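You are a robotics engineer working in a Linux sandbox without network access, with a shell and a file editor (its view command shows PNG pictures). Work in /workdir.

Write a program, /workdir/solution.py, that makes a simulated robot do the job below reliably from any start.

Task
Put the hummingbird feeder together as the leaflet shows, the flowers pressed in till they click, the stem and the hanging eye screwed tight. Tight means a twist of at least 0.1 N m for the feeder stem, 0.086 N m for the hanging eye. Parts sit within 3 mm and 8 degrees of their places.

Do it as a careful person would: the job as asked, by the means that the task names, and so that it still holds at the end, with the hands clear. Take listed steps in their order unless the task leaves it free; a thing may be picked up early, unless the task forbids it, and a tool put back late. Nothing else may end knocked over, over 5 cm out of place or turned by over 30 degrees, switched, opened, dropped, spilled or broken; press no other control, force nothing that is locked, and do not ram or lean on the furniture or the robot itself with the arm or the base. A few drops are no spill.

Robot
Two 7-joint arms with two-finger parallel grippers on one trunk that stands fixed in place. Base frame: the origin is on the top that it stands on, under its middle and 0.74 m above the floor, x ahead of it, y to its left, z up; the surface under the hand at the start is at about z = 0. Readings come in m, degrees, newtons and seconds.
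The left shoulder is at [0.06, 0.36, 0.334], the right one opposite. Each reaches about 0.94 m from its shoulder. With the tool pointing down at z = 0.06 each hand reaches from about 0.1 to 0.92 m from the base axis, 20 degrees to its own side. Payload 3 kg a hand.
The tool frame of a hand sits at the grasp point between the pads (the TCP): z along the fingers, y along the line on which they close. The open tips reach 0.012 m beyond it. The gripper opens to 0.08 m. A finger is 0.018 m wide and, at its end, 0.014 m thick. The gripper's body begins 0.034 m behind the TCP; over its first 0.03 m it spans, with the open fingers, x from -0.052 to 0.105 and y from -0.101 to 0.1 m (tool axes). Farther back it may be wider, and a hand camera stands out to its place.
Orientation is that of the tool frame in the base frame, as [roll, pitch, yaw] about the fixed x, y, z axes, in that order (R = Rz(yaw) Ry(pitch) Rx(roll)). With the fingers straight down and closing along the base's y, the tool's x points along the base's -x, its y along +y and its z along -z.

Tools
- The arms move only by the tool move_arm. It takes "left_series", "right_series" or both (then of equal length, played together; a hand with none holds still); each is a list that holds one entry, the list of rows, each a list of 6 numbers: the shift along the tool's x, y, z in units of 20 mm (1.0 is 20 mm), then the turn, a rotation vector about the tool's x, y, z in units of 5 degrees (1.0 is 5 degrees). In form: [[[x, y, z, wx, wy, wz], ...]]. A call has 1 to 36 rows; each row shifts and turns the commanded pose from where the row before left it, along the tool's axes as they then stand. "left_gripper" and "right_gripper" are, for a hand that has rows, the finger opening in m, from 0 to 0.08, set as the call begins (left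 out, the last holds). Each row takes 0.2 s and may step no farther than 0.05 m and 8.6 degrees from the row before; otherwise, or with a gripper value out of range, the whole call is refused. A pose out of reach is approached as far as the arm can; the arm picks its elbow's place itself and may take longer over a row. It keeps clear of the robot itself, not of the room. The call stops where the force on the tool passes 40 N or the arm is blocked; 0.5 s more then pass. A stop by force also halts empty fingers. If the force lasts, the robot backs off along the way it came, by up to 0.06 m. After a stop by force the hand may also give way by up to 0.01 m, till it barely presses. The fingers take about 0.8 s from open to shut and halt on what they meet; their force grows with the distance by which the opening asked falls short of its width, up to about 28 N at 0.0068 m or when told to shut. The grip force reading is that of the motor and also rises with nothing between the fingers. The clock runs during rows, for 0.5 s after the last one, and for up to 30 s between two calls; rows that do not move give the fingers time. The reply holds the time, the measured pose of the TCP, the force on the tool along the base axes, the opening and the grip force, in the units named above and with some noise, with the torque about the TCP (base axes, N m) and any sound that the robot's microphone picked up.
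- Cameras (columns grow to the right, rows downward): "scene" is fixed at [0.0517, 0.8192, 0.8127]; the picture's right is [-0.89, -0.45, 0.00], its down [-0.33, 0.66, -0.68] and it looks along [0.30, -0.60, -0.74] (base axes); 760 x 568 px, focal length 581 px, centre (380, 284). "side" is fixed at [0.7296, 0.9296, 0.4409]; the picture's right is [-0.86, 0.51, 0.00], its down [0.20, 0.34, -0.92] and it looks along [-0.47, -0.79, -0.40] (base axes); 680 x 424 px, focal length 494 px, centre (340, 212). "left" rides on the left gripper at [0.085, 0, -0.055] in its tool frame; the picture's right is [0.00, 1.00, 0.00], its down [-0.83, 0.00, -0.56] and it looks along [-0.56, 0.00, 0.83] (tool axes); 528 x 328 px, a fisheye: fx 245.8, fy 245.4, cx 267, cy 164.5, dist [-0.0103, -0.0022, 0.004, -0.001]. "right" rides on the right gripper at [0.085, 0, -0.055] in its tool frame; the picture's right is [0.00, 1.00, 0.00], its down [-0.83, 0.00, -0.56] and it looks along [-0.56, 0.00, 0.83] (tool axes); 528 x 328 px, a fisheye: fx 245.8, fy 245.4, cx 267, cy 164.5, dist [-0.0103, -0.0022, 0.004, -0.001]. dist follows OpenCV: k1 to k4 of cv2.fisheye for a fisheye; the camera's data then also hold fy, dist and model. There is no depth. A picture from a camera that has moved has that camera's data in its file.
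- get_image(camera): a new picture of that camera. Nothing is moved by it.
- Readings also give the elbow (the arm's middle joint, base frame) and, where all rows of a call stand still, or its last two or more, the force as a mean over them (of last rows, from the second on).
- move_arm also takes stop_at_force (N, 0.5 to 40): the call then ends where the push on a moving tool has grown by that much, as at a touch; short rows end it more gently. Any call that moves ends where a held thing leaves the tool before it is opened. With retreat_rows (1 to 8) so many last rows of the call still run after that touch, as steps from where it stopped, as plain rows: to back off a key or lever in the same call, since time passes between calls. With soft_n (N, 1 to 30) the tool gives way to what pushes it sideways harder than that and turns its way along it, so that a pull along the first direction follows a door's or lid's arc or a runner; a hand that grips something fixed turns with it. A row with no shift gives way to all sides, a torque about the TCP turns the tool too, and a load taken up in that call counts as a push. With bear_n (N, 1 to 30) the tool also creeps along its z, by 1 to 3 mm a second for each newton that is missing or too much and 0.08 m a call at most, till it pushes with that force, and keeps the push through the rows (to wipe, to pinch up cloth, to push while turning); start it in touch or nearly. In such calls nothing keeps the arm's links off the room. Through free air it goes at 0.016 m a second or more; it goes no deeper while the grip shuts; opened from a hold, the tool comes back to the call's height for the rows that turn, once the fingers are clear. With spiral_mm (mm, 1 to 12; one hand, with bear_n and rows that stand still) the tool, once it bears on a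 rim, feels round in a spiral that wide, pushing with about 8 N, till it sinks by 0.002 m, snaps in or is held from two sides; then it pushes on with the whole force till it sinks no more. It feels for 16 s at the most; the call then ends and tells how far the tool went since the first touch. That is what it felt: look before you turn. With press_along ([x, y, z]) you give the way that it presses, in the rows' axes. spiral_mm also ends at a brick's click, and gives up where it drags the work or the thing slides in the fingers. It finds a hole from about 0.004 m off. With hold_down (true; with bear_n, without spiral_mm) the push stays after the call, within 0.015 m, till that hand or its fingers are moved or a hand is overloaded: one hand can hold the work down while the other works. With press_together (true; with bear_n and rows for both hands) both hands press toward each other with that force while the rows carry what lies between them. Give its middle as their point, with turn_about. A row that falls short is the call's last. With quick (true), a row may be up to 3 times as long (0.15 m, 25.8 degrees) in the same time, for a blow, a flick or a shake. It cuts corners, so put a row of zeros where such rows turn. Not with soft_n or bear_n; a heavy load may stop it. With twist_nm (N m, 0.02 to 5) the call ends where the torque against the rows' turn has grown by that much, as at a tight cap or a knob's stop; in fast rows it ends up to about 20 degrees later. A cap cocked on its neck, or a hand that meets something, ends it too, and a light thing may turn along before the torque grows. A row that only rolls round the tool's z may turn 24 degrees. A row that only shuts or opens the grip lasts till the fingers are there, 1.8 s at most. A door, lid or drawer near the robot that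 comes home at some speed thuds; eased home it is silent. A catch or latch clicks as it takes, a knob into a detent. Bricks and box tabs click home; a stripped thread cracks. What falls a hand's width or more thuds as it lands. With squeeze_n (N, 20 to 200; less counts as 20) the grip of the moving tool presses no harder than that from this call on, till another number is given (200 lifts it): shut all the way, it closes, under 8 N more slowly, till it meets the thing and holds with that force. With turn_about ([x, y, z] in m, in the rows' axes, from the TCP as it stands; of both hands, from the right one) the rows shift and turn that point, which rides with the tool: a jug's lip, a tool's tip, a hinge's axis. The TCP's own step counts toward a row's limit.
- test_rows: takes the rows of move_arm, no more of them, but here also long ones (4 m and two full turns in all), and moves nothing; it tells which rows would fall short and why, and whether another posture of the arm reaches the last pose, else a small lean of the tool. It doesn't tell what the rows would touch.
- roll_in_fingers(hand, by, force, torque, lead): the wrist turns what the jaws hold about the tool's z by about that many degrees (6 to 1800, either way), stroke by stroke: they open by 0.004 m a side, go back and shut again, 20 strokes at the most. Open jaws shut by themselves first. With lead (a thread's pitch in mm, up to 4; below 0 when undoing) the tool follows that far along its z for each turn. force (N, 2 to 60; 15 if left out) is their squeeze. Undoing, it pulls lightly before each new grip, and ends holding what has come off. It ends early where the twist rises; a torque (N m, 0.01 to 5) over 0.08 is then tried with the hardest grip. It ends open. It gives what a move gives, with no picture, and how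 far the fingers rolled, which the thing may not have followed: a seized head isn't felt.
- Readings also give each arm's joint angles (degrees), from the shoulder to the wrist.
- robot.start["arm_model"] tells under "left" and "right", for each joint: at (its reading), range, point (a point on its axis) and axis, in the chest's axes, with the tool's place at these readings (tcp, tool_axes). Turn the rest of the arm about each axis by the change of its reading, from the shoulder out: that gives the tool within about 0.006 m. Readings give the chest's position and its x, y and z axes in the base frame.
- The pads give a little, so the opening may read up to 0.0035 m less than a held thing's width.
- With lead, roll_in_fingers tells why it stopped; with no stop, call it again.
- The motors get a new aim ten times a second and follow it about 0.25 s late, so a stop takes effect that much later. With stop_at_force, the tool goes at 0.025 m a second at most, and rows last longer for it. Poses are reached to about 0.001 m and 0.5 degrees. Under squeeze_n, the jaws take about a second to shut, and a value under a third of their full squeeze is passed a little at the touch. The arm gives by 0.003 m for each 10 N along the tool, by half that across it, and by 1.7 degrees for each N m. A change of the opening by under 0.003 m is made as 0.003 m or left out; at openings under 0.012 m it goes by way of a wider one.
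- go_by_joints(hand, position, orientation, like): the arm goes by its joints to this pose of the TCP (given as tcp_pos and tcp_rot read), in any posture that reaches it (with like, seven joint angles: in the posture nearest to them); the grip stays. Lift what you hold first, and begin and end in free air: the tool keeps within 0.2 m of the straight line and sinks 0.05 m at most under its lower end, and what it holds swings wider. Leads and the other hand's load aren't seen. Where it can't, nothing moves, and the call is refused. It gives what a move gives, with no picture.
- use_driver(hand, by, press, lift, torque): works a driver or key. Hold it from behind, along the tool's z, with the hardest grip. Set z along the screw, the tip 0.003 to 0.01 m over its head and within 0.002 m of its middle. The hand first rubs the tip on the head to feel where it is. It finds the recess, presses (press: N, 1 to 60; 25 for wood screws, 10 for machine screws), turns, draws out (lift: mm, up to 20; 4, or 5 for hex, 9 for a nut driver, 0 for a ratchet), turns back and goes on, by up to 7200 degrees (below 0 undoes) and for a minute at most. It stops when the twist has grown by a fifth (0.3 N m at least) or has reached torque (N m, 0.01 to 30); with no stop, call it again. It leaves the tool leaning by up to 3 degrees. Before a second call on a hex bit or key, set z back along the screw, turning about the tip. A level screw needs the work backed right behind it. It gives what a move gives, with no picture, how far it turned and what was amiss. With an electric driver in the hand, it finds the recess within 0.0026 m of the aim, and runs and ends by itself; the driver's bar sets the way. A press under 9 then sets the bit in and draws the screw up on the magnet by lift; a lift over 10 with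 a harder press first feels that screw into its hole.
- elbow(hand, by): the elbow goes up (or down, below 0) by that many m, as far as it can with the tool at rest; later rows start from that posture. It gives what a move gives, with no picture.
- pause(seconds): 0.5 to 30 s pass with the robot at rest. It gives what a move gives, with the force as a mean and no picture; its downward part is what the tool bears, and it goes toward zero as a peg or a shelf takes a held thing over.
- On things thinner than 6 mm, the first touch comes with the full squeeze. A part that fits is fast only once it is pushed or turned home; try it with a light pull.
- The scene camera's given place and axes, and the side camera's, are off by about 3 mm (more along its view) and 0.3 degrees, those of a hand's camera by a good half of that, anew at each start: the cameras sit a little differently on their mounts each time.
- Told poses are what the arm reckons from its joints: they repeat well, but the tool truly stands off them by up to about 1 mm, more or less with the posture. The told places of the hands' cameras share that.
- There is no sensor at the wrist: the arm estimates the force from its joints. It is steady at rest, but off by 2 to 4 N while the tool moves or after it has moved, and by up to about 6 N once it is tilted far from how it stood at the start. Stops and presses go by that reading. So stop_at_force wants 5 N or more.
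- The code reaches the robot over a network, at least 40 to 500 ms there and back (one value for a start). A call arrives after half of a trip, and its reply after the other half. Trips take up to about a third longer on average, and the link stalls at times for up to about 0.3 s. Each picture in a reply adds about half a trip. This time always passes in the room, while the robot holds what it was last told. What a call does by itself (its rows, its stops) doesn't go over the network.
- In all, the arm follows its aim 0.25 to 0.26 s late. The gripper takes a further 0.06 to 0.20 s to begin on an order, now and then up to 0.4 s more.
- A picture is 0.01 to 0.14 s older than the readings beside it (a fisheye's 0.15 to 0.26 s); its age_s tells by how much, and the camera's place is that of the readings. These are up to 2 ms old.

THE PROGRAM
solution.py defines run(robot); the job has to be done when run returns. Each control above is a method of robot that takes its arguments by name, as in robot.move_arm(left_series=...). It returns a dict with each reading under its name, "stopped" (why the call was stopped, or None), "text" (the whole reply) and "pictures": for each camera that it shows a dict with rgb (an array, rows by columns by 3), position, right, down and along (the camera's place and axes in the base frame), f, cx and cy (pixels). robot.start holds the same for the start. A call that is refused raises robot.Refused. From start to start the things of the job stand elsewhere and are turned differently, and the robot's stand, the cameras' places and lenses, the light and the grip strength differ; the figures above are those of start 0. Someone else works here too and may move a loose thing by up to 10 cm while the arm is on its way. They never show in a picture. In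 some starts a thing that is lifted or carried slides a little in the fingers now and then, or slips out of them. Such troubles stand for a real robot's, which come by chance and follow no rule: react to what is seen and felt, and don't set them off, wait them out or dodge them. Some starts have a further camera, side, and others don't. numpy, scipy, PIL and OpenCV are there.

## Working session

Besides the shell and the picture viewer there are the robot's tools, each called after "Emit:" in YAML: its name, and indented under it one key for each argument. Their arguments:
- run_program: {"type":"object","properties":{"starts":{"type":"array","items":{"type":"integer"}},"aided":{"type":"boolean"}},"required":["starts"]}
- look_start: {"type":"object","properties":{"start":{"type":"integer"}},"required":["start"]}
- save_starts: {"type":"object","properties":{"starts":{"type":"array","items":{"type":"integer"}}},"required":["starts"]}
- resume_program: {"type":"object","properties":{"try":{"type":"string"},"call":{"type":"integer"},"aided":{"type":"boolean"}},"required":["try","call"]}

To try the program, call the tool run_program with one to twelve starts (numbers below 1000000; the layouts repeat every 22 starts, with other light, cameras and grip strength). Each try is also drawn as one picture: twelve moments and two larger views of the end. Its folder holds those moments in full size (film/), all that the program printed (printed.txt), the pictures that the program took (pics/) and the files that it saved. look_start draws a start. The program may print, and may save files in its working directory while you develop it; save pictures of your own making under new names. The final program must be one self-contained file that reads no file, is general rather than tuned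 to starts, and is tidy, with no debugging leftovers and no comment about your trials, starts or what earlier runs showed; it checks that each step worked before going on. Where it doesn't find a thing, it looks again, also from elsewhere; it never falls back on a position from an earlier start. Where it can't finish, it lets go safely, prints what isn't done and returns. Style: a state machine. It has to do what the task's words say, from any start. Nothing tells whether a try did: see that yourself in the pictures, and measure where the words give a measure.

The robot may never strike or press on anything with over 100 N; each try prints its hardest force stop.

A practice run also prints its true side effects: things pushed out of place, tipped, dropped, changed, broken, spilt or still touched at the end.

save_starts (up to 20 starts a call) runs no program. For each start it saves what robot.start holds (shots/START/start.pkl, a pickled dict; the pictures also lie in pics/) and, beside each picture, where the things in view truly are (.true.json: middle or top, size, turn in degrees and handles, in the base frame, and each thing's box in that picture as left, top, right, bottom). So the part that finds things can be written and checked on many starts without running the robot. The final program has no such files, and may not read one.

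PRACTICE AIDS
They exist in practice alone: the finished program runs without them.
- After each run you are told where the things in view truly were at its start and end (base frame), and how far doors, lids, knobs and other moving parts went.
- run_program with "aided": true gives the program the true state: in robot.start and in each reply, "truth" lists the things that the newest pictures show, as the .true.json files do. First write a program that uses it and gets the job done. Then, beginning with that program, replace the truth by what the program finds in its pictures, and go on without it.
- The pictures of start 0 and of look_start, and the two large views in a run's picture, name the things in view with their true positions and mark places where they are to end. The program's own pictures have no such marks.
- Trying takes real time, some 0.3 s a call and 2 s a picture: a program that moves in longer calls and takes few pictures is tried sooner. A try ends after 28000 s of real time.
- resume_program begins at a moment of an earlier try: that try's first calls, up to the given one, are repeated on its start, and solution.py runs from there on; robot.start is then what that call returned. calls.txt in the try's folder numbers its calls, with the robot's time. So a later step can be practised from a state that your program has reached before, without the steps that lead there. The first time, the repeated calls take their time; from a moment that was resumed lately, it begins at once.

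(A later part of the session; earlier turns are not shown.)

```bash
cd /workdir; cat src/m_rig.py; cat src/n_choose.py | head -c 20000
```

```text
# --------------------------------------------------------------------------------------------
# The arms in the room: safe moves and looks
# --------------------------------------------------------------------------------------------

PARKING = {"left": (0.3, 0.58), "right": (0.3, -0.58)}
AS_TAKEN, SLID = (0.8, 0.8, 0.6, 0.6, 0.6, 3), (2, 1, 2, 4, 6, 4)


def overlook(x, y):
    """The tool pose whose camera looks down on this place from high up."""
    return shift(x, y, 0.46) @ turn(1, CAMERA_SLANT - 5) @ DOWN @ pose(-CAMERA_MOUNT[:3, 3])


class Load:
    """A thing in a hand, its pose in the tool frame now and as it was taken, and the opening that
    held it at first."""

    def __init__(self, thing, T, width):
        self.thing, self.T, self.taken, self.width = thing, T, T, width
        self.setbacks = 0

    def body(self):
        return self.thing.part.shape, self.T

    def fit(self, tool):
        """A fit that expects the thing to sit in the fingers as it was taken."""
        fit = Fit(self.thing.part.shape, tool @ self.taken, AS_TAKEN, tool[:3, :3])
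        fit.T = tool @ self.T
        return fit


class Rig:
    def __init__(self, robot):
        self.arms, self.world = Arms(robot), World()
        self.load = dict.fromkeys(HANDS)
        self.shunned = {hand: [] for hand in HANDS}
        self.failed_grips = []
        self.parking = {}
        for hand in HANDS:
            options = postures(hand, overlook(*PARKING[hand]))
            self.parking[hand] = Reach(options[np.argmin(posture_cost(options))], 0.0)

    def hand_bodies(self, hand):
        T, load = self.arms.tool(hand), self.load[hand]
        return hand_shapes(T, self.arms.opening(hand)) + (
            [(load.body()[0], T @ load.T)] if load else [])

    def space(self, hand, without=(), other_joints=None, other_opening=WIDE_OPEN):
        """The room for this arm, with the other one as it stands, or in the given posture."""
        other = OTHER[hand]
        if other_joints is None:
            other_joints, bodies = self.arms.joints(other), self.hand_bodies(other)
        else:
            bodies = hand_shapes(tool_pose(other, other_joints), other_opening)
        return Space(hand, self.world.obstacles(without), self.world.wall,
                     robot_balls(other, other_joints, WIDE_OPEN)[0], bodies)

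    def own_space(self, hand, without=()):
        """The room for this arm once the other one is parked."""
        return self.space(hand, without, self.parking[OTHER[hand]].joints)

    def dislike(self, hand):
        """A cost for postures like those to which no way was found."""
        return lambda joints: sum(5.0 * (np.abs(joints - bad).max(axis=1) < 30)
                                  for bad in self.shunned[hand])

    def reach(self, space, start, ends=(), opening=WIDE_OPEN, load=None, **options):
        return find_reach(space, self.arms.joints(space.hand), start, list(ends), opening, load,
                          self.dislike(space.hand), **options)

    def viewpoint(self, space, point, choices, screens, penalty=None):
        return find_view(space, self.arms.joints(space.hand), point, choices, screens, penalty,
                         self.dislike(space.hand))

    def try_travel(self, hand, reach):
        """Goes through free air to the posture of the reach; tells whether there was a way."""
        arms, load = self.arms, self.load[hand]
        if np.abs(reach.joints - arms.joints(hand)).max() < 1:
            return True
        refused = []
        while len(refused) < 4:
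            route = find_route(self.space(hand), arms.joints(hand), reach.joints,
                               arms.opening(hand), load and load.body(), refused)
            if route is None:
                break
            for goal in route:
                leg = np.array([arms.joints(hand), goal])
                if not all(self.swing(hand, joints) for joints in short_legs(hand, *leg)):
                    refused.append(leg)
                    break
            else:
                return True
        self.shunned[hand].append(reach.joints)
        return False

    def travel(self, hand, reach):
        if reach is None or not self.try_travel(hand, reach):
            raise NoWay(f"the {hand} arm has no way for its next move")

    def swing(self, hand, joints):
        """Goes to the posture by the joints; tells whether the robot agreed to."""
        if not self.arms.swing(hand, joints):
            return False
        self.check_hold(hand)
        if self.arms.reply["stopped"]:
            raise Setback(f"the {hand} arm was stopped: {self.arms.reply['stopped']}")
        return True

    def check_hold(self, hand):
        load = self.load[hand]
        if load and self.arms.opening(hand) < min(0.4 * load.width, 2 * MM):
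            self.load[hand] = None
            raise Setback(f"the {load.thing.part.name} has left the fingers")

    def is_parked(self, hand):
        return gap_between(self.arms.tool(hand), overlook(*PARKING[hand]))[0] < 0.01

    def park(self, hand):
        """Takes the arm out of the way; if the other one blocks it, that one goes first."""
        if not self.is_parked(hand) and not self.try_travel(hand, self.parking[hand]):
            self.travel(OTHER[hand], self.parking[OTHER[hand]])
            self.travel(hand, self.parking[hand])

    def look(self, hand):
        """A picture of that hand's camera, taken at rest."""
        arms, other = self.arms, OTHER[hand]
        picture = arms.picture(hand)
        blockers = [(PALM_BODY, arms.tool(hand)), (PALM, arms.tool(other)), *FIXTURES,
                    *((FINGER_SHADOW, arms.tool(h) @ F)
                      for h in HANDS for F in finger_poses(arms.opening(h)))]
        balls = np.concatenate([robot_balls(h, arms.joints(h), WIDE_OPEN)[0] for h in HANDS])
        return View(picture, arms.tool(hand) @ arms.mount[hand], blockers, balls)


# --------------------------------------------------------------------------------------------
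# Choosing grips, seats and meeting places
# --------------------------------------------------------------------------------------------

STANDOFF = 0.07
HOVER = 0.04
WITHDRAW = 0.045
PINCH_LEANS = [(0, 0), (-22, 0), (22, 0), (-40, 0), (40, 0), (-55, 0),
               *product((0, -25, -48), (-14, 14))]
MEETING_POINTS = [(0.44, 0.0, 0.33), (0.5, 0.0, 0.39)]


class Plan:
    """A hand, the posture in which it starts, its opening, and what else a move needs."""

    def __init__(self, hand, reach, cost, opening, **more):
        self.hand, self.reach, self.cost, self.opening = hand, reach, cost, opening
        self.__dict__.update(more)


def shoulder(hand):
    return sided(hand, pose(SHOULDER))[:2, 3]


def openings(width):
    """The openings with which to come at something this wide, and their costs."""
    return [(round(min(width + 2 * slack * MM, WIDE_OPEN), 4), cost)
            for slack, cost in ((8, 0.0), (4.5, 0.15), (2.5, 0.45))]


def way_in(T):
    return np.array([T @ shift(z=-back) for back in (0, 0.012, 0.03)])


def own_gap(part, poses, opening):
    return shape_gap(carried(poses, hand_skin(round(opening, 4))), [(part.shape, np.eye(4))]).min()


@lru_cache(maxsize=None)
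def is_sound(part, grip):
    """Whether the fingers get to this grip and shut without meeting the part elsewhere."""
    return (own_gap(part, way_in(grip.T), openings(grip.width)[-1][0]) > 0
            and own_gap(part, grip.T, grip.width + 1.2 * MM) > 0)


def pinches(thing):
    """Grips from all sides above that catch whatever of the part comes between the pads."""
    shape, found = thing.part.shape, []
    cloud = apply(thing.T, shape.cloud)
    cores = thinned(np.array([shape.middle] + [solid.middle for solid in shape.solids]), 0.012)
    for core, yaw, (pitch, roll) in product(cores, range(0, 360, 15), PINCH_LEANS):
        T = pose(apply(thing.T, core)) @ turn(2, yaw) @ turn(1, pitch) @ turn(0, roll) @ DOWN
        tips = apply(T, [(x, y, 0.012) for x in (-0.009, 0.009) for y in (-0.032, 0.032)])
        T = T @ shift(z=min(0, (tips[:, 2].min() - cloud[:, 2].min() - 2 * MM) / -T[2, 2]))
        local = apply(inv(T), cloud)
        local = local[(np.abs(local[:, 0]) < 9.5 * MM) & (local[:, 2] < 12 * MM)]
        if len(local) < 30:
            continue
        low, high = local[:, 1].min(), local[:, 1].max()
        a, b = (local[np.abs(local[:, 1] - y) < 0.5 * MM].mean(axis=0) for y in (low, high))
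        skew = angle(b - a, (0, 1, 0))
        if skew < 35 and max(a[2], b[2]) < 10 * MM and high - low < 0.06:
            found.append(Grip(inv(thing.T) @ T @ shift(y=(low + high) / 2), round(high - low, 3),
                              0.02 * skew + 30 * max(abs(a[0]), abs(b[0])), False, 3 * MM))
    return found


def make_room(space, thing, grip):
    """The grip as it can be taken where the thing lies, as (added cost, grip, opening), or None."""
    last, narrowest = grip.backed(grip.spare), openings(grip.width)[-1][0]
    if space.hand_gap([thing.T @ last.T], narrowest)[0] < 0 or not is_sound(thing.part, grip):
        return None
    variants = [(grip.backed(by), opening, cost) for opening, cost in openings(grip.width)
                for by in np.linspace(0, grip.spare, 4)]
    for variant, opening, cost in sorted(variants, key=lambda v: v[0].cost + v[2]):
        gap = space.hand_gap(way_in(thing.T @ variant.T), opening).min()
        if gap > 1.0 * MM:
            return variant.cost - grip.cost + cost + 80 * max(0.004 - gap, 0), variant, opening
    return None


def ranked_grips(rig, thing, candidates):
    """The grips from above as (cost, cost of the best posture, hand, grip), the handiest first.
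    Those like one that has failed come last."""
    found = []
    for grip in candidates:
        T = thing.T @ grip.T
        if T[2, 2] > -0.3 or apply(T, PALM.corners)[:, 2].min() < 0 or shoulder_gap(T) < 0:
            continue
        for hand in HANDS:
            failures = sum(hand == other and np.less(gap_between(T, F), (0.015, 25)).all()
                           for other, F in rig.failed_grips)
            found.append((grip.cost + 0.3 * (angle(T[:3, 2], -UP) / 45) ** 2 + 2 * failures,
                          posture_cost(postures(hand, T, step=10)).min(initial=np.inf), hand, grip))
    return sorted((option for option in found if option[1] < np.inf),
                  key=lambda option: option[0] + 2 * option[1])


def lifted(T, rise=0.07):
    return moved(T, UP * rise)


def ways_onward(world, thing):
    """What can be done with the thing once it is taken, the best first: (the planner for that,
    a function that gives the grips, how many grips are enough to compare)."""
    every = thing.part.grips
    fitting = [grip for grip in every if grip.fitting]
    if world.stuck:
        return [(plan_sweep, lambda: fitting[::4], 1), (plan_laying, lambda: fitting, 2)]
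    ways = [(plan_seat, lambda: fitting, 6)]
    if thing.T[2, 2] < 0.5 or not thing.small:
        ways.append((plan_meeting, lambda: every, 2))
    return ways + [(plan_laying, lambda: every + pinches(thing) if thing.small else fitting, 4)]


def plan_fetch(rig, step, thing):
    """The best way to take the thing: to seat it at once, or else to hand it over, or else to
    lay it down in the open; the stem may serve as a rake. The plan's onward tells which."""
    spaces = {hand: rig.own_space(hand, [thing]) for hand in HANDS}
    on_feeder = np.linalg.norm((thing.centre - rig.world.basin[:3, 3])[:2]) < 0.02
    best, rise = None, max(0.07, on_feeder * (step.depth + 0.02))
    for number, (onward, candidates, enough) in enumerate(ways_onward(rig.world, thing)):
        tried = 0
        for cost, posture, hand, grip in ranked_grips(rig, thing, candidates()):
            cost += 3 * number
            if tried > (enough if best and best.cost < 6 + 3 * number else 30) or (
                    best and cost + 2 * posture + 0.8 > best.cost):
                break
            room = make_room(spaces[hand], thing, grip)
            if room is None:
                continue
            cost, grip, opening = cost + room[0], *room[1:]
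            T = thing.T @ grip.T
            reach = rig.reach(spaces[hand], T @ shift(z=-STANDOFF), [T, lifted(T, rise)])
            if reach is None or (best and cost + reach.cost + 0.5 > best.cost):
                continue
            tried += 1
            then = onward(rig, step, hand, Load(thing, inv(grip.T), grip.width))
            if then and (best is None or cost + reach.cost + then.cost < best.cost):
                best = Plan(hand, reach, cost + reach.cost + then.cost, opening, grip=grip,
                            onward=onward, rise=rise)
        if best and best.cost < 6 + 3 * number:
            break
    return best


def release_pose(rig, step, seat, load, space):
    """How far above its seat the part has to be let go, and with which opening; None if the
    hand finds no room there."""
    for slide in np.arange(0, step.part.slide + MM, 3 * MM):
        T = moved(seat @ inv(load.T), UP * slide)
        for opening, cost in openings(load.width)[1:]:
            gap = space.hand_gap(way_in(T), opening).min()
            if gap > 0.3 * MM and space.hand_gap([T], round(load.width, 4))[0] > 0.3 * MM:
                return slide, opening, cost + 25 * slide + 40 * max(0.004 - gap, 0)
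    return None


def plan_seat(rig, step, hand, load):
    """The best free place and spin at which this hand can seat its load."""
    world, space = rig.world, rig.own_space(hand, [load.thing])
    base = world.base(step)
    places = [place @ spin for place in world.free_places(step) for spin in step.spins]
    natural = turn(2, heading(base[:2, 3] - shoulder(hand))) @ DOWN
    from_watcher = unit(base[:2, 3] - shoulder(OTHER[hand]))
    places.sort(key=lambda place: gap_between(base @ place @ inv(load.T), natural)[1])
    best, tried = None, 0
    for place in places[::max(1, len(places) // 24)]:
        release = release_pose(rig, step, base @ place, load, space)
        if release is None:
            continue
        slide, opening, cost = release
        T = base @ place @ inv(load.T)
        end = moved(T, UP * slide)
        cost += 1.5 * max(T[:2, 2] @ from_watcher - 0.2, 0)
        reach = rig.reach(space, moved(T, UP * (step.depth + HOVER)),
                          [end, end @ shift(z=-WITHDRAW)], load.width, load.body())
        if reach:
            tried += 1
            if best is None or cost + reach.cost < best.cost:
                best = Plan(hand, reach, cost + reach.cost, opening, place=place, slide=slide)
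            if tried > 3:
                break
    return best


def second_grips(load):
    """The fitting grips that another hand can take on a held part, as (cost, grip, opening)."""
    part, found = load.thing.part, []
    first = inv(load.T)
    loose = round(load.width + 9 * MM, 4)
    holder = hand_shapes(first, load.width) + [
        body for T in way_in(first) for body in hand_shapes(T, loose)]
    for grip in sorted(part.grips, key=lambda grip: grip.cost):
        if grip.fitting and angle(grip.T[:3, 2], first[:3, 2]) > 60 and grip.cost < 0.2:
            grip, opening = grip.backed(1 * MM), openings(grip.width)[1][0]
            gap = shape_gap(carried(way_in(grip.T), hand_skin(opening)), holder).min()
            if gap > 1.0 * MM and shape_gap(carried(grip.T, PALM_BALLS), holder) > -0.01:
                found.append((grip.cost + 100 * max(0.004 - gap, 0), grip, opening))
    return sorted(found, key=lambda option: option[0])


def plan_meeting(rig, step, giver, load):
    """Where both hands meet, and how the other one takes the part so that it can seat it."""
    taker, best, tried = OTHER[giver], None, 0
    spaces = {hand: rig.own_space(hand, [load.thing]) for hand in HANDS}
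    across = np.array([0.0, 1.0 if giver == "right" else -1.0, 0.0])
    for cost, grip, opening in second_grips(load)[:12]:
        seat = plan_seat(rig, step, taker, Load(load.thing, inv(grip.T), grip.width))
        if seat is None:
            continue
        first, second = inv(load.T)[:3, 2], grip.T[:3, 2]
        pair = frame(grip.T[:3, 3], first - second, first + second + 1e-3 * grip.T[:3, 0])
        for point, swing in product(MEETING_POINTS, range(0, 360, 45)):
            if abs(wrap(swing - 45)) > 45 and angle(first, second) < 140:
                continue
            part_pose = frame(point, across, turn(1, -swing)[:3, :3] @ -UP) @ inv(pair)
            give, take = part_pose @ inv(load.T), part_pose @ grip.T
            giving = rig.reach(spaces[giver], give, [give @ shift(z=-STANDOFF)], load.width,
                               load.body(), least=0.015)
            if giving is None or (best and cost + seat.cost + giving.cost > best.cost):
                continue
            space = rig.space(taker, [load.thing], giving.joints, load.width)
            taking = rig.reach(space, take @ shift(z=-STANDOFF), [take], opening)
            total = taking and cost + seat.cost + giving.cost + taking.cost
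            if taking and (best is None or total < best.cost):
                best = Plan(taker, taking, total, opening, grip=grip, giving=giving)
        tried += 1
        if best and tried > 1:
            break
    return best


def elbow_room(space, xy, radius):
    """How much room is left at these places round a thing of that radius, and a hand above it."""
    rooms = [shape_gap(np.column_stack([xy, np.tile((z, needed), (len(xy), 1))])[:, None],
                       FIXTURES + space.obstacles) for z, needed in ((0.01, radius), (0.12, 0.06))]
    return np.minimum(*rooms)


def plan_laying(rig, step, hand, load):
    """A place in the open where this hand can lay its load down; a big part is laid where the
    other hand gets to it too."""
    world, space, shape = rig.world, rig.own_space(hand, [load.thing]), load.thing.part.shape
    xy = np.mgrid[0.2:0.56:0.03, world.ends[0] + 0.12:world.ends[1] - 0.12:0.03].reshape(2, -1).T
    room = elbow_room(space, xy, shape.radius)
    own, other = (np.linalg.norm(xy - shoulder(h), axis=1) for h in (hand, OTHER[hand]))
    costs = (-30 * room + 4 * np.abs(own - 0.45) + np.linalg.norm(xy - load.thing.centre[:2], axis=1)
             + 8 * np.maximum(other - 0.68, 0) * (not load.thing.small and not world.stuck))
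    as_taken = load.thing.T @ inv(load.T)
    for index, attitude in product(np.argsort(costs)[:8], (as_taken, DOWN)):
        if room[index] < 5 * MM:
            continue
        for spin in (0, 90, -90, 180):
            T = turn(2, heading(xy[index] - shoulder(hand)) + spin - heading(-attitude[:, 0]))
            T = T @ attitude
            T = moved(T, np.append(xy[index] - apply(T @ load.T, shape.middle)[:2], 0))
            opening = openings(load.width)[1][0]
            lowest = min(apply(T @ load.T, shape.corners)[:, 2].min(),
                         apply(T, hand_skin(opening)[:, :3])[:, 2].min() - 2 * MM)
            T = moved(T, UP * (1.5 * MM - lowest))
            reach = space.hand_gap(way_in(T), opening).min() > 0 and rig.reach(
                space, lifted(T), [T, T @ shift(z=-WITHDRAW)], load.width, load.body())
            if reach and reach.cost < 3:
                return Plan(hand, reach, reach.cost, opening, T=T)
    return None


def pushes(space, thing):
    """The straight pushes that take the thing to where there is more room for a hand, the best
    first, as (the room gained, the direction, the length)."""
    lengths, radius = np.arange(0, 0.131, 0.01), 0.8 * thing.part.shape.radius
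    found = []
    for direction in range(0, 360, 15):
        xy = thing.centre[:2] + np.outer(lengths, turn(2, direction)[:2, 0])
        room = elbow_room(space, xy, radius)
        free = np.logical_and.accumulate(room > min(room[0], 0) - 2 * MM)
        ease = np.minimum.reduce([room + 0.025, *(np.linalg.norm(xy - shoulder(hand), axis=1) - 0.14
                                                  for hand in HANDS)])
        gains = (ease - ease[0] - 0.05 * lengths) * free
        found.append((gains.max(), direction, lengths[np.argmax(gains)]))
    return sorted((push for push in found if push[0] > 0.01), reverse=True)


def plan_sweep(rig, step, hand, load):
    """How the hand can push the stuck thing into the open with the nut of the stem that it holds."""
    thing = rig.world.stuck
    space, best = rig.own_space(hand, [load.thing, thing]), None
    cloud = apply(thing.T, thing.part.shape.cloud) - thing.centre
    rake = as_balls(thinned(STEM.cloud, 4 * MM), 0)
    outward = heading(thing.centre[:2] - shoulder(hand))
    for gain, direction, length in pushes(space, thing)[:8]:
        way = turn(2, direction)[:3, 0]
        nut = (thing.centre + way * ((cloud @ way).min() - 0.02)) * (1, 1, 0)
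        for lean, side, spin in product((25, 42), (0, -35, 35, -70, 70), SIDES):
            cost = 40 * (0.07 - gain) + lean / 45 * (1 + max(turn(2, outward + side)[:3, 0] @ way, 0))
            if best and cost + 0.5 > best.cost:
                continue
            start = (pose(nut + UP * (4 + 13 * np.sin(np.radians(lean))) * MM)
                     @ turn(2, outward + side) @ turn(1, lean) @ turn(2, spin))
            ends = [start, moved(start, way * (length + 0.008))]
            first, last = (T @ inv(load.T) for T in ends)
            if (min(space.room_gap(carried(np.array(between(*ends)), rake)).min(),
                    space.room_gap(carried(start, rake), [thing.body()])) < 3 * MM
                    or space.hand_gap(between(first, last), round(load.width, 4)).min() < 5 * MM):
                continue
            reach = rig.reach(space, lifted(first), [first, last, lifted(last)], load.width,
                              load.body())
            if reach and (best is None or cost + reach.cost < best.cost):
                best = Plan(hand, reach, cost + reach.cost, None, first=first, last=last,
                            goal=thing.centre + way * length)
    return best


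def plan_turning(rig, thing, candidates):
    """The best way to get hold of a part on its thread, with room to turn it some way."""
    spaces = {hand: rig.own_space(hand, [thing]) for hand in HANDS}
    best, tried = None, 0
    for cost, _, hand, grip in ranked_grips(rig, thing, candidates):
        room = make_room(spaces[hand], thing, grip)
        T = thing.T @ grip.T
        way = [T, wound(T, thing.T[:3, 3], 40)]
        reach = room and spaces[hand].hand_gap(between(*way), room[2]).min() > 0 and rig.reach(
            spaces[hand], T @ shift(z=-STANDOFF), way)
        if reach:
            tried += 1
            cost += room[0] + reach.cost + 0.5 * rig.is_parked(hand)
            if best is None or cost < best.cost:
                best = Plan(hand, reach, cost, room[2], grip=grip)
            if tried > 7:
                break
    return best
```

```bash
cd /workdir; head -c 29000 src/p_job.py
```

```text
# --------------------------------------------------------------------------------------------
# The job
# --------------------------------------------------------------------------------------------

OVERLOOKS = {"left": [(0.3, 0.58), (0.42, 0.36), (0.42, 0.0), (0.28, 0.12)],
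             "right": [(0.3, -0.58), (0.42, -0.36), (0.28, -0.12)]}
ROUND_FEEDER = np.array([(0.1, -0.1), (0.1, 0.1), (0.0, 0.0)])
OTHER_PLACES = [(0, 0), (0.06, 0.05), (-0.02, -0.05), (0.12, -0.03)]
FAR_VIEWS = [(0.22, 50, 1.5), (0.28, 45, 2.0), (0.26, 60, 2.2), (0.36, 42, 3.0)]
TOP_VIEWS = [(0.2, 5, 0), (0.24, 5, 0.3), (0.22, 20, 0.4), (0.22, 35, 0.8), (0.3, 25, 1.4),
             *FAR_VIEWS]
SIDE_VIEWS = [(0.15, 34, 0), (0.17, 20, 0.3), (0.17, 50, 0.3), (0.22, 34, 0.6), (0.26, 20, 1.0),
              *FAR_VIEWS]
LOW_VIEWS = [(0.19, 68, 0), (0.22, 68, 0.2), (0.26, 70, 0.5), (0.22, 55, 0.6), (0.26, 55, 0.9),
             (0.31, 65, 1.2), (0.3, 76, 1.4), (0.36, 72, 1.8), (0.43, 74, 2.6)]
SLIDES = [(0, 8, 0), (0, -4, 0), *product((-3, 0, 3), (0, 3), (-12, 0, 12))]
ON_TABLE = (3, 3, 1, 0.2, 0.2, 2)
ROUND_HOLE = sorted((np.array([i + j % 2 / 2, 0.87 * j, 0]) * 1.3 * MM
                     for i, j in product(range(-4, 5), range(-2, 3))),
                    key=lambda offset: np.hypot(offset[0], 1.8 * offset[1]))[:31]
FIRM_PUSH, LIGHT_PUSH, PULL = 5.5 * MM, 1.5 * MM, 8 * MM
FLOWER_PUSHES = (4 * MM, 7 * MM, 11 * MM)
PATIENCE = 80


class State(Enum):
    SURVEY = auto()
    CHOOSE = auto()
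    INSPECT = auto()
    FETCH = auto()
    MAKE_ROOM = auto()
    RAKE = auto()
    PUT_DOWN = auto()
    HAND_OVER = auto()
    ALIGN = auto()
    INSERT = auto()
    START_THREAD = auto()
    RELEASE = auto()
    CHECK = auto()
    SCREW = auto()
    TIGHTEN = auto()
    CHECK_SCREW = auto()
    RECOVER = auto()
    FINISH = auto()
    DONE = auto()


class Job:
    """The state machine. Each state is a method that returns the next state."""

    def __init__(self, robot):
        self.rig = Rig(robot)
        self.arms, self.world = self.rig.arms, self.rig.world
        self.state = State.SURVEY
        self.thing = self.hand = self.seating = None
        self.watching = False
        self.views, self.poor_views, self.troubles = [], [], []
        self.surveys = self.effort = 0
        self.facing = 0.0
        self.setback = None

    def run(self):
        while self.state is not State.DONE:
            self.effort += 1
            if self.effort == PATIENCE:
                self.state = State.FINISH
            try:
                self.state = getattr(self, self.state.name.lower())()
            except (Setback, ValueError, IndexError) as setback:
                again = isinstance(setback, NoWay) and str(setback) != self.setback
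                self.setback = str(setback)
                if self.effort >= PATIENCE:
                    self.state = State.DONE
                elif not again:
                    self.state = State.RECOVER

    @property
    def step(self):
        return self.world.steps_left()[0]

    @property
    def load(self):
        return self.rig.load[self.hand]

    def survey(self):
        """Looks over the whole table, each time from other places. With a part in one hand, the
        other one only looks for the feeder."""
        rig, world, views = self.rig, self.world, []
        if not self.surveys:
            for hand in HANDS:
                T = self.arms.tool(hand)
                self.arms.line(hand, moved(T, UP * (0.4 - T[2, 3])))
        busy = any(rig.load.values())
        places = {OTHER[self.hand]: world.basin[:2, 3] + ROUND_FEEDER} if busy else OVERLOOKS
        offset = np.array(OTHER_PLACES[self.surveys % len(OTHER_PLACES)])
        self.surveys += 1
        for hand in places:
            rig.park(OTHER[hand])
            for place in places[hand]:
                reach = rig.reach(rig.space(hand), overlook(*(place + offset)))
                if reach and rig.try_travel(hand, reach):
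                    views.append(rig.look(hand))
        if len(views) < 2:
            raise Setback("the arms find no place to look from")
        if busy:
            world.locate_feeder(world.chart(views))
        else:
            world.survey(views)
        return State.CHOOSE

    def choose(self):
        """Goes on with the part in hand, or picks the loose thing that is likeliest to serve."""
        if any(self.rig.load.values()):
            fit_to_seat = self.load.thing.part is self.step.part and self.load.setbacks < 3
            return State.ALIGN if fit_to_seat else State.PUT_DOWN
        if not self.world.steps_left():
            return State.FINISH
        self.thing = next((thing for thing in self.world.seated if not thing.fast), None)
        if self.thing:
            return State.SCREW if self.thing.to_turn > 0 else State.TIGHTEN
        options = [thing for thing in self.world.loose if self.step.part in thing.kinds]
        if not options:
            raise Setback(f"no {self.step.part.name} is to be seen")
        self.thing = min(options, key=lambda thing: (
            self.troubles_with(thing) + np.linalg.norm(thing.centre - self.world.basin[:3, 3])))
        return State.INSPECT

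    def troubles_with(self, thing):
        return sum(np.linalg.norm(thing.centre - place) < 0.03 for place in self.troubles)

    def look_at(self, thing, choices, unlike=()):
        """A picture of the thing by the handier camera, from elsewhere than those other views."""
        rig, centre = self.rig, thing.centre

        def too_alike(eye):
            return sum(0.05 * max(35 - angle(eye - centre, view.eye - centre), 0) for view in unlike)

        screens = self.world.known([thing])
        reaches = {hand: rig.viewpoint(rig.own_space(hand), centre, choices, screens, too_alike)
                   for hand in HANDS}
        hand = min(HANDS, key=lambda hand: reaches[hand].cost + 0.7 * rig.is_parked(hand)
                   if reaches[hand] else np.inf)
        rig.park(OTHER[hand])
        rig.travel(hand, reaches[hand])
        return rig.look(hand)

    def inspect(self):
        """Finds out from two sides how the thing and its neighbours lie."""
        world, thing = self.world, self.thing
        farther = 0.0 if thing.small else 0.06
        self.views = []
        for choices in (TOP_VIEWS, SIDE_VIEWS):
            self.views.append(self.look_at(thing, [(d + farther, *more) for d, *more in choices],
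                                           self.views + self.poor_views[-4:]))
            if len(self.views) == 1:
                world.restock(self.views, thing.centre)
                if thing not in world.loose:
                    return State.CHOOSE
        near = [other for other in world.loose if other is not thing and other.small
                and np.linalg.norm((other.centre - thing.centre)[:2]) < 0.1 + farther]
        found = world.identify(thing, self.views)
        for other in near:
            world.identify(other, self.views)
        self.poor_views = [] if found else self.poor_views + self.views
        if not found:
            raise Setback(f"the {thing.part.name} cannot be made out")
        wanted = world.stuck or (thing.part is self.step.part and not self.accept())
        return State.FETCH if wanted else State.CHOOSE

    def fetch(self):
        """Takes the thing, after a last look from just above it."""
        rig, arms, world, thing = self.rig, self.arms, self.world, self.thing
        plan = plan_fetch(rig, self.step, thing)
        if plan is None:
            return State.MAKE_ROOM
        hand = self.hand = plan.hand
        rig.park(OTHER[hand])
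        rig.travel(hand, plan.reach)
        views, blockers = [rig.look(hand)] + self.views, world.known([thing])
        fit = refine([Fit(thing.part.shape, thing.T, (3, 3, 0.7, 2, 2, 4))], views, blockers, slack=1)
        if appraise(fit, thing.part, views[:1], blockers).purities[0] < 0.3:
            return State.INSPECT
        T = fit.T @ plan.grip.T
        rig.failed_grips.append((hand, T))
        arms.line(hand, T @ shift(z=-0.03), opening=plan.opening)
        if not arms.line(hand, T, stop_at_force=10):
            raise Setback(f"the fingers met something at the {thing.part.name}")
        arms.shut(hand)
        if arms.opening(hand) < 1.5 * MM:
            raise Setback(f"the fingers missed the {thing.part.name}")
        world.loose.remove(thing)
        rig.load[hand] = Load(thing, inv(arms.tool(hand)) @ fit.T, arms.opening(hand))
        arms.line(hand, lifted(T, plan.rise))
        rig.check_hold(hand)
        rig.failed_grips.pop()
        as_planned = (-3 * MM < arms.opening(hand) - plan.grip.width < 2 * MM
                      and self.find_load([rig.look(hand)]).supports.max() > 0.4)
        return {plan_seat: State.ALIGN, plan_meeting: State.HAND_OVER, plan_sweep: State.RAKE,
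                plan_laying: State.PUT_DOWN}[plan.onward if as_planned else plan_laying]

    def make_room(self):
        """No hand can take the thing. Its fellows go first, which may clear the way; after that
        the stem is fetched to rake it out."""
        world, thing = self.world, self.thing
        stem = next((other for other in world.loose if other.part is STEMS), thing)
        if stem is thing:
            raise Setback(f"there is no room to take the {thing.part.name}")
        self.troubles.append(thing.centre)
        if self.troubles_with(thing) < 2:
            return State.CHOOSE
        world.stuck, self.thing = thing, stem
        return State.INSPECT

    def rake(self):
        """Pushes the stuck thing into the open with the nut of the stem."""
        rig, arms, hand, stuck = self.rig, self.arms, self.hand, self.world.stuck
        plan = plan_sweep(rig, self.step, hand, self.load)
        if plan:
            planned = self.load.T
            rig.travel(hand, plan.reach)
            self.find_load([rig.look(hand)])
            slid = apply(plan.first, self.load.T[:3, 3]) - apply(plan.first, planned[:3, 3])
            if arms.line(hand, moved(plan.first, -slid), stop_at_force=6):
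                arms.line(hand, moved(plan.last, -slid), stop_at_force=8)
            arms.line(hand, lifted(arms.aim[hand]))
            stuck.T, stuck.posed = pose(plan.goal), False
            rig.check_hold(hand)
            self.find_load([rig.look(hand)])
        return State.PUT_DOWN

    def find_load(self, views):
        """Corrects the pose of the part in the hand, which may have slid or turned there; gives
        its pose in the first view."""
        tool, load, blockers = self.arms.tool(self.hand), self.load, self.world.known()

        def slid(x=0, z=0, degrees=0):
            T = tool @ shift(x * MM, 0, z * MM) @ turn(1, degrees) @ load.T
            return refine([Fit(load.thing.part.shape, T, SLID, tool[:3, :3])], views, blockers,
                          slack=1.5)

        fit, other = refine([load.fit(tool)], views, blockers, slack=1.5), slid()
        if max(fit.supports.min(), other.supports.min()) < 0.6:
            other = max([other] + [slid(*guess) for guess in SLIDES], key=Fit.merit)
        if other.merit() > 1.3 * fit.merit() and other.supports.max() > 0.4:
            fit, load.taken = other, inv(tool) @ other.T
        if fit.supports.max() > 0.4:
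            load.T = inv(tool) @ fit.T
        return fit

    def put_down(self):
        """Lays the part down in the open, from where it can be taken in a better way."""
        rig, arms, hand, load = self.rig, self.arms, self.hand, self.load
        plan = plan_laying(rig, self.step, hand, load)
        if plan is None:
            raise Setback(f"there is no room to lay the {load.thing.part.name} down")
        rig.park(OTHER[hand])
        rig.travel(hand, plan.reach)
        arms.line(hand, moved(plan.T, UP * 0.015))
        arms.line(hand, plan.T, stop_at_force=8)
        arms.grip(hand, plan.opening)
        rig.load[hand] = self.world.stuck = None
        thing = self.thing = load.thing
        thing.T = arms.tool(hand) @ load.T
        if thing.small:
            thing.T, thing.posed = pose(thing.centre), False
        self.world.loose.append(thing)
        arms.line(hand, arms.aim[hand] @ shift(z=-WITHDRAW))
        arms.line(hand, moved(arms.aim[hand], UP * 0.03), opening=WIDE_OPEN)
        return State.INSPECT

    def hand_over(self):
        """Passes the part to the other hand, which takes it by its upper end."""
        rig, arms, giver, load = self.rig, self.arms, self.hand, self.load
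        plan = plan_meeting(rig, self.step, giver, load)
        if plan is None:
            return State.PUT_DOWN
        taker = plan.hand
        rig.park(taker)
        rig.travel(giver, plan.giving)
        rig.travel(taker, plan.reach)
        for back in (0.03, 0.0):
            fit = self.find_load([rig.look(taker), rig.look(giver)])
            if fit.supports.max() < 0.4:
                raise Setback(f"the {load.thing.part.name} cannot be made out in the hand")
            T = fit.T @ plan.grip.T
            if not arms.line(taker, T @ shift(z=-back), opening=plan.opening, stop_at_force=8):
                raise Setback(f"the fingers met something at the {load.thing.part.name}")
        arms.shut(taker)
        if not -4 * MM < arms.opening(taker) - plan.grip.width < 3 * MM:
            raise Setback(f"the fingers missed the {load.thing.part.name}")
        arms.grip(giver, load.width + 9 * MM)
        rig.load[giver] = None
        rig.load[taker] = Load(load.thing, inv(arms.tool(taker)) @ fit.T, arms.opening(taker))
        self.hand = taker
        arms.line(giver, arms.aim[giver] @ shift(z=-STANDOFF))
        arms.grip(giver, WIDE_OPEN)
        rig.check_hold(taker)
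        self.find_load([rig.look(taker), rig.look(giver)])
        return State.ALIGN

    def seat_pose(self, height):
        """The tool pose that holds the part so far above its seat."""
        seat = self.world.base(self.step) @ self.seating.place
        if self.step.spins is ANY_SPIN:
            seat = seat @ turn(2, heading((inv(seat) @ self.arms.tool(self.hand) @ self.load.T)[:, 0]))
        return moved(seat @ inv(self.load.T), UP * height)

    def align(self):
        """Brings the part over its place; both cameras tell how it stands to that place."""
        rig, arms, world, step, hand = self.rig, self.arms, self.world, self.step, self.hand
        self.seating = plan_seat(rig, step, hand, self.load)
        if self.seating is None:
            return State.HAND_OVER
        rig.park(OTHER[hand])
        rig.travel(hand, self.seating.reach)
        entry = moved(world.base(step) @ self.seating.place, UP * (step.depth + 3 * MM))[:3, 3]
        if step.thread:
            arms.wind(hand, entry, min(20 - arms.wrist_room(hand, -1), -1))
        self.watch(entry)
        for height in (HOVER, 0.008):
            arms.line(hand, self.seat_pose(step.depth + height))
            rig.check_hold(hand)
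            self.measure()
        arms.line(hand, self.seat_pose(step.depth + 3 * MM))
        return State.INSERT

    def watch(self, entry):
        """Puts the other hand's camera where it sees the point from the side."""
        rig, hand = self.rig, self.hand
        space = rig.space(OTHER[hand])
        way = [self.seat_pose(z) for z in np.linspace(self.seating.slide, self.step.depth + HOVER, 4)]
        holder = [body for T in way for body in hand_shapes(T, self.seating.opening)]
        space.other_hand += holder + [(PALM, way[0] @ shift(z=-WITHDRAW))]
        if self.step.thread:
            space.other_hand += [(PALM, wound(way[0], entry, a)) for a in range(30, 360, 30)]
        low = self.seat_pose(self.step.depth)
        own = unit((apply(low, CAMERA_MOUNT[:3, 3]) - entry) * (1, 1, 0))
        self.watching = False
        for _ in range(3):
            reach = rig.viewpoint(
                space, entry, LOW_VIEWS, self.world.known() + hand_shapes(low, self.load.width),
                lambda eye: 1.5 * (own @ unit((eye - entry) * (1, 1, 0))) ** 2)
            if reach is None or reach.cost > 7 or self.watching:
                break
            self.watching = rig.try_travel(OTHER[hand], reach)

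    def both_views(self):
        hands = (self.hand, OTHER[self.hand]) if self.watching else (self.hand,)
        return [self.rig.look(hand) for hand in hands]

    def fit_with_base(self, fit, views):
        """Refines the fit of the part together with one of its base, which it gives."""
        shape = self.step.base
        under = Fit(shape, self.world.base(self.step), ON_TABLE)
        refine([fit, under], views, [body for body in self.world.known([self.thing])
                                     if body[0] is not shape], slack=1.5)
        return under

    def measure(self):
        """Corrects the pose of the part in the hand and that of the feeder by new pictures."""
        views = self.both_views()
        self.find_load(views)
        tool = self.arms.tool(self.hand)
        held = self.load.fit(tool)
        under = self.fit_with_base(held, views)
        if held.supports.max() < 0.4 or under.supports.max() < 0.4:
            raise Setback(f"the {self.step.part.name} and its place cannot be made out")
        self.load.T = inv(tool) @ held.T
        self.world.move_feeder(under.T @ inv(under.guess))

    def height(self):
        """How far above its seat the part in the hand is."""
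        return self.arms.tool(self.hand)[2, 3] - self.seat_pose(0)[2, 3]

    def insert(self):
        """Lowers the part into its place. If it meets the rim, it feels for the hole round it,
        farthest along the pads, where the part may have slid."""
        arms, step, hand = self.arms, self.step, self.hand
        arms.clicks = 0
        for offset in apply(turn(2, heading(arms.aim[hand][:, 1]) - 90), ROUND_HOLE):
            if offset.any():
                above = self.seat_pose(step.depth + 3 * MM)
                arms.play(hand, [moved(arms.aim[hand], UP * 3 * MM), moved(above, offset)])
            bottom = moved(self.seat_pose(self.seating.slide or -4 * MM), offset)
            arms.line(hand, bottom, stop_at_force=10)
            self.rig.check_hold(hand)
            if self.press_home() if step.part is FLOWERS else self.height() < step.entered:
                self.load.T = moved(self.load.T, -offset @ arms.aim[hand][:3, :3])
                return State.START_THREAD if step.thread else State.RELEASE
        raise Setback(f"the {step.part.name} does not go into its place")

    def press_home(self):
        """Presses the flower down, and harder once its peg is in the port, till it clicks; tells
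        whether it did."""
        arms, hand = self.arms, self.hand
        for push in FLOWER_PUSHES:
            if arms.clicks or (push > FLOWER_PUSHES[0] and self.height() > self.step.entered):
                break
            arms.line(hand, moved(arms.tool(hand), -UP * push), step=1.5 * MM)
        arms.relax(hand)
        return arms.clicks > 0

    def stroke(self, axis, degrees, push, **options):
        """Turns the part in the fingers clockwise; the push keeps the feeder from turning along.
        Tells by how many degrees the hand went."""
        arms, hand = self.arms, self.hand
        arms.line(hand, moved(arms.aim[hand], -UP * push))
        turned = arms.wind(hand, axis, degrees, PITCH, **options)
        arms.relax(hand)
        return turned

    def start_thread(self):
        """Gives the part its first stroke. If the thread has caught, the feeder comes along when
        the part is pulled up a little."""
        arms, world, step, hand = self.arms, self.world, self.step, self.hand
        self.facing = heading(world.basin[:, 0])
        turned = self.stroke((arms.aim[hand] @ self.load.T)[:3, 3], arms.wrist_room(hand, 1),
                             FIRM_PUSH)
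        low, base = arms.aim[hand], world.base(step)
        arms.line(hand, moved(low, UP * PULL))
        views, blockers = self.both_views(), [b for b in world.known() if b[0] is not step.base]
        fit = max((refine([Fit(step.base, moved(base, UP * z), (1.5, 1.5, 3, 1, 1, 2))], views,
                          blockers, slack=1.5) for z in (0, PULL)), key=Fit.merit)
        if fit.supports.max() > 0.4 and fit.T[2, 3] - base[2, 3] < 0.35 * PULL:
            raise Setback(f"the thread of the {step.part.name} has not caught")
        arms.line(hand, low)
        self.load.thing.fast, self.load.thing.to_turn = False, step.thread.degrees + 30 - turned
        return State.RELEASE

    def release(self):
        """Lets go and draws the hand back."""
        arms, hand, load = self.arms, self.hand, self.load
        self.thing, load.thing.T = load.thing, self.seat_pose(0) @ load.T
        self.rig.load[hand] = None
        (self.world.loose if self.thing.fast else self.world.seated).append(self.thing)
        self.let_go(self.seating.opening)
        self.seating = None
        return State.CHECK if self.thing.fast else State.SCREW

    def let_go(self, opening):
        arms, hand = self.arms, self.hand
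        arms.grip(hand, opening)
        arms.line(hand, arms.aim[hand] @ shift(z=-WITHDRAW))
        arms.line(hand, moved(arms.aim[hand], UP * 0.02), opening=WIDE_OPEN)

    def check(self):
        """Looks whether the part sits in its place; if that is in doubt, it is inspected."""
        fit = Fit(self.thing.part.shape, self.thing.T, (3, 3, 3, 5, 5, 5))
        under = self.fit_with_base(fit, self.both_views())
        if under.supports.max() > 0.4:
            self.world.move_feeder(under.T @ inv(under.guess))
        self.thing.T = fit.T
        return State.CHOOSE if fit.supports.max() > 0.45 and self.accept() else State.INSPECT

    def accept(self):
        """Counts the thing as seated if it is; tells whether."""
        if self.thing.part is not self.step.part or not self.world.seat(self.thing, self.step):
            return False
        self.effort = 0
        return True

    def come_to_thread(self, candidates):
        """Puts the open fingers round the part that stands on its thread."""
        rig, thing = self.rig, self.thing
        plan = plan_turning(rig, thing, candidates)
        if plan is None:
            raise Setback(f"there is no room to turn the {thing.part.name}")
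        hand = self.hand = plan.hand
        rig.park(OTHER[hand])
        rig.travel(hand, plan.reach)
        for back in (0.03, 0.0):
            self.centre_fingers(plan, back)
        return plan

    def centre_fingers(self, plan, back=0.0):
        """Looks where the feeder stands now, and brings the fingers to their grip at the spin that
        the hand has, or that far short of it."""
        arms, hand, thing = self.arms, self.hand, self.thing
        self.world.follow_feeder([self.rig.look(hand)])
        T = moved(thing.T @ plan.grip.T, UP * PITCH * max(thing.to_turn, 0) / 360)
        T = wound(T, thing.T[:3, 3], heading(T[:, 1]) - heading(arms.aim[hand][:, 1]))
        if not arms.line(hand, T @ shift(z=-back), opening=plan.opening, stop_at_force=10):
            raise Setback(f"the fingers met something at the {thing.part.name}")

    def shut_on_thread(self, plan):
        self.arms.shut(self.hand, SQUEEZE)
        if not -4 * MM < self.arms.opening(self.hand) - plan.grip.width < 3 * MM:
            raise Setback(f"the fingers missed the {self.thing.part.name}")

    def screw(self):
        """Runs the part down its thread, stroke by stroke."""
        arms, thing = self.arms, self.thing
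        plan = self.come_to_thread(self.step.thread.running)
        hand = plan.hand
        while thing.to_turn > 0:
            lacking = thing.to_turn + 10 - arms.wrist_room(hand, 1)
            if lacking > 0:
                arms.wind(hand, thing.T[:3, 3], -min(lacking, arms.wrist_room(hand, -1)), step=20)
                self.centre_fingers(plan)
            self.shut_on_thread(plan)
            turned = self.stroke(thing.T[:3, 3], min(thing.to_turn + 1, arms.wrist_room(hand, 1)),
                                 FIRM_PUSH)
            thing.to_turn -= turned
            arms.grip(hand, plan.opening)
            if thing.to_turn > 0 and turned < 20:
                raise Setback(f"the hand has no room to turn the {thing.part.name}")
        self.let_go(plan.opening)
        return State.TIGHTEN

    def tighten(self):
        """At the end of its thread the part takes the feeder along under a light push. It is then
        turned under a firm push till the pads slip, and the feeder is set back as it faced."""
        arms, world, thing = self.arms, self.world, self.thing
        plan = self.come_to_thread(self.step.thread.firm)
        hand = plan.hand
        self.shut_on_thread(plan)
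        self.stroke(thing.T[:3, 3], 16, LIGHT_PUSH, step=3)
        if world.follow_feeder([self.rig.look(hand)]) < 3:
            thing.to_turn = 120.0
            self.let_go(plan.opening)
            return State.SCREW
        self.stroke(thing.T[:3, 3], 22, FIRM_PUSH, step=3)
        world.follow_feeder([self.rig.look(hand)])
        strayed = min(wrap(self.facing - heading(world.basin[:, 0])), 45)
        if strayed > 8:
            axis = thing.T[:3, 3]
            arms.line(hand, moved(arms.aim[hand], UP * PULL / 2))
            world.move_feeder(wound(np.eye(4), axis, arms.wind(hand, axis, -strayed, step=4)))
            arms.line(hand, moved(arms.aim[hand], -UP * PULL / 2))
        self.let_go(plan.opening)
        return State.CHECK_SCREW

    def check_screw(self):
        """Looks from the side whether the tight part has come down to its seat."""
        world, thing = self.world, self.thing
        world.follow_feeder([self.rig.look(self.hand)])
        view = self.look_at(thing, LOW_VIEWS, self.poor_views[-4:])
        fit = max((Fit(thing.part.shape, thing.T @ turn(2, a), (1.5, 1.5, 3, 1, 1, 20))
                   for a in range(0, max(thing.part.period, 1), 30)),
                  key=lambda fit: self.fit_with_base(fit, [view]) and fit.merit())
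        under = self.fit_with_base(fit, [view])
        proud = (inv(under.T @ self.step.places[0]) @ fit.T)[2, 3]
        if fit.support < 0.3 or proud > 2.2 * MM:
            self.poor_views.append(view)
            thing.to_turn = 120.0
            raise Setback(f"the {thing.part.name} is not seen to be down on its seat")
        thing.fast, self.effort, self.poor_views = True, 0, []
        return State.CHOOSE

    def recover(self):
        """Draws both hands back from whatever they are at, to look at everything anew."""
        rig, arms = self.rig, self.arms
        if self.thing:
            self.troubles.append(self.thing.centre)
        for hand in sorted(HANDS, key=lambda hand: rig.load[hand] is not None):
            load, T = rig.load[hand], arms.tool(hand)
            if load:
                load.setbacks += 1
                rise = self.step.depth + HOVER - self.height() if self.seating else 0.0
                arms.line(hand, moved(T, UP * max(rise, 0.03 * (T[2, 3] < 0.3))))
            elif not rig.is_parked(hand):
                arms.relax(hand)
                arms.grip(hand, arms.opening(hand) + 8 * MM)
                arms.line(hand, T @ shift(z=-WITHDRAW), stop_at_force=15)
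                arms.grip(hand, WIDE_OPEN)
        self.seating = self.world.stuck = None
        return State.SURVEY

    def finish(self):
        """Tells what is not done, lays down what is still held, and takes the hands clear."""
        for step in self.world.steps_left():
            print(f"Not done: {len(step.places) - self.world.count(step.part)} x {step.part.name}")
        if self.world.steps_left():
            print(f"The last setback: {self.setback}")
        self.effort = PATIENCE
        if any(self.rig.load.values()):
            self.put_down()
        for hand in HANDS:
            self.rig.park(hand)
        return State.DONE


def run(robot):
    Job(robot).run()
```

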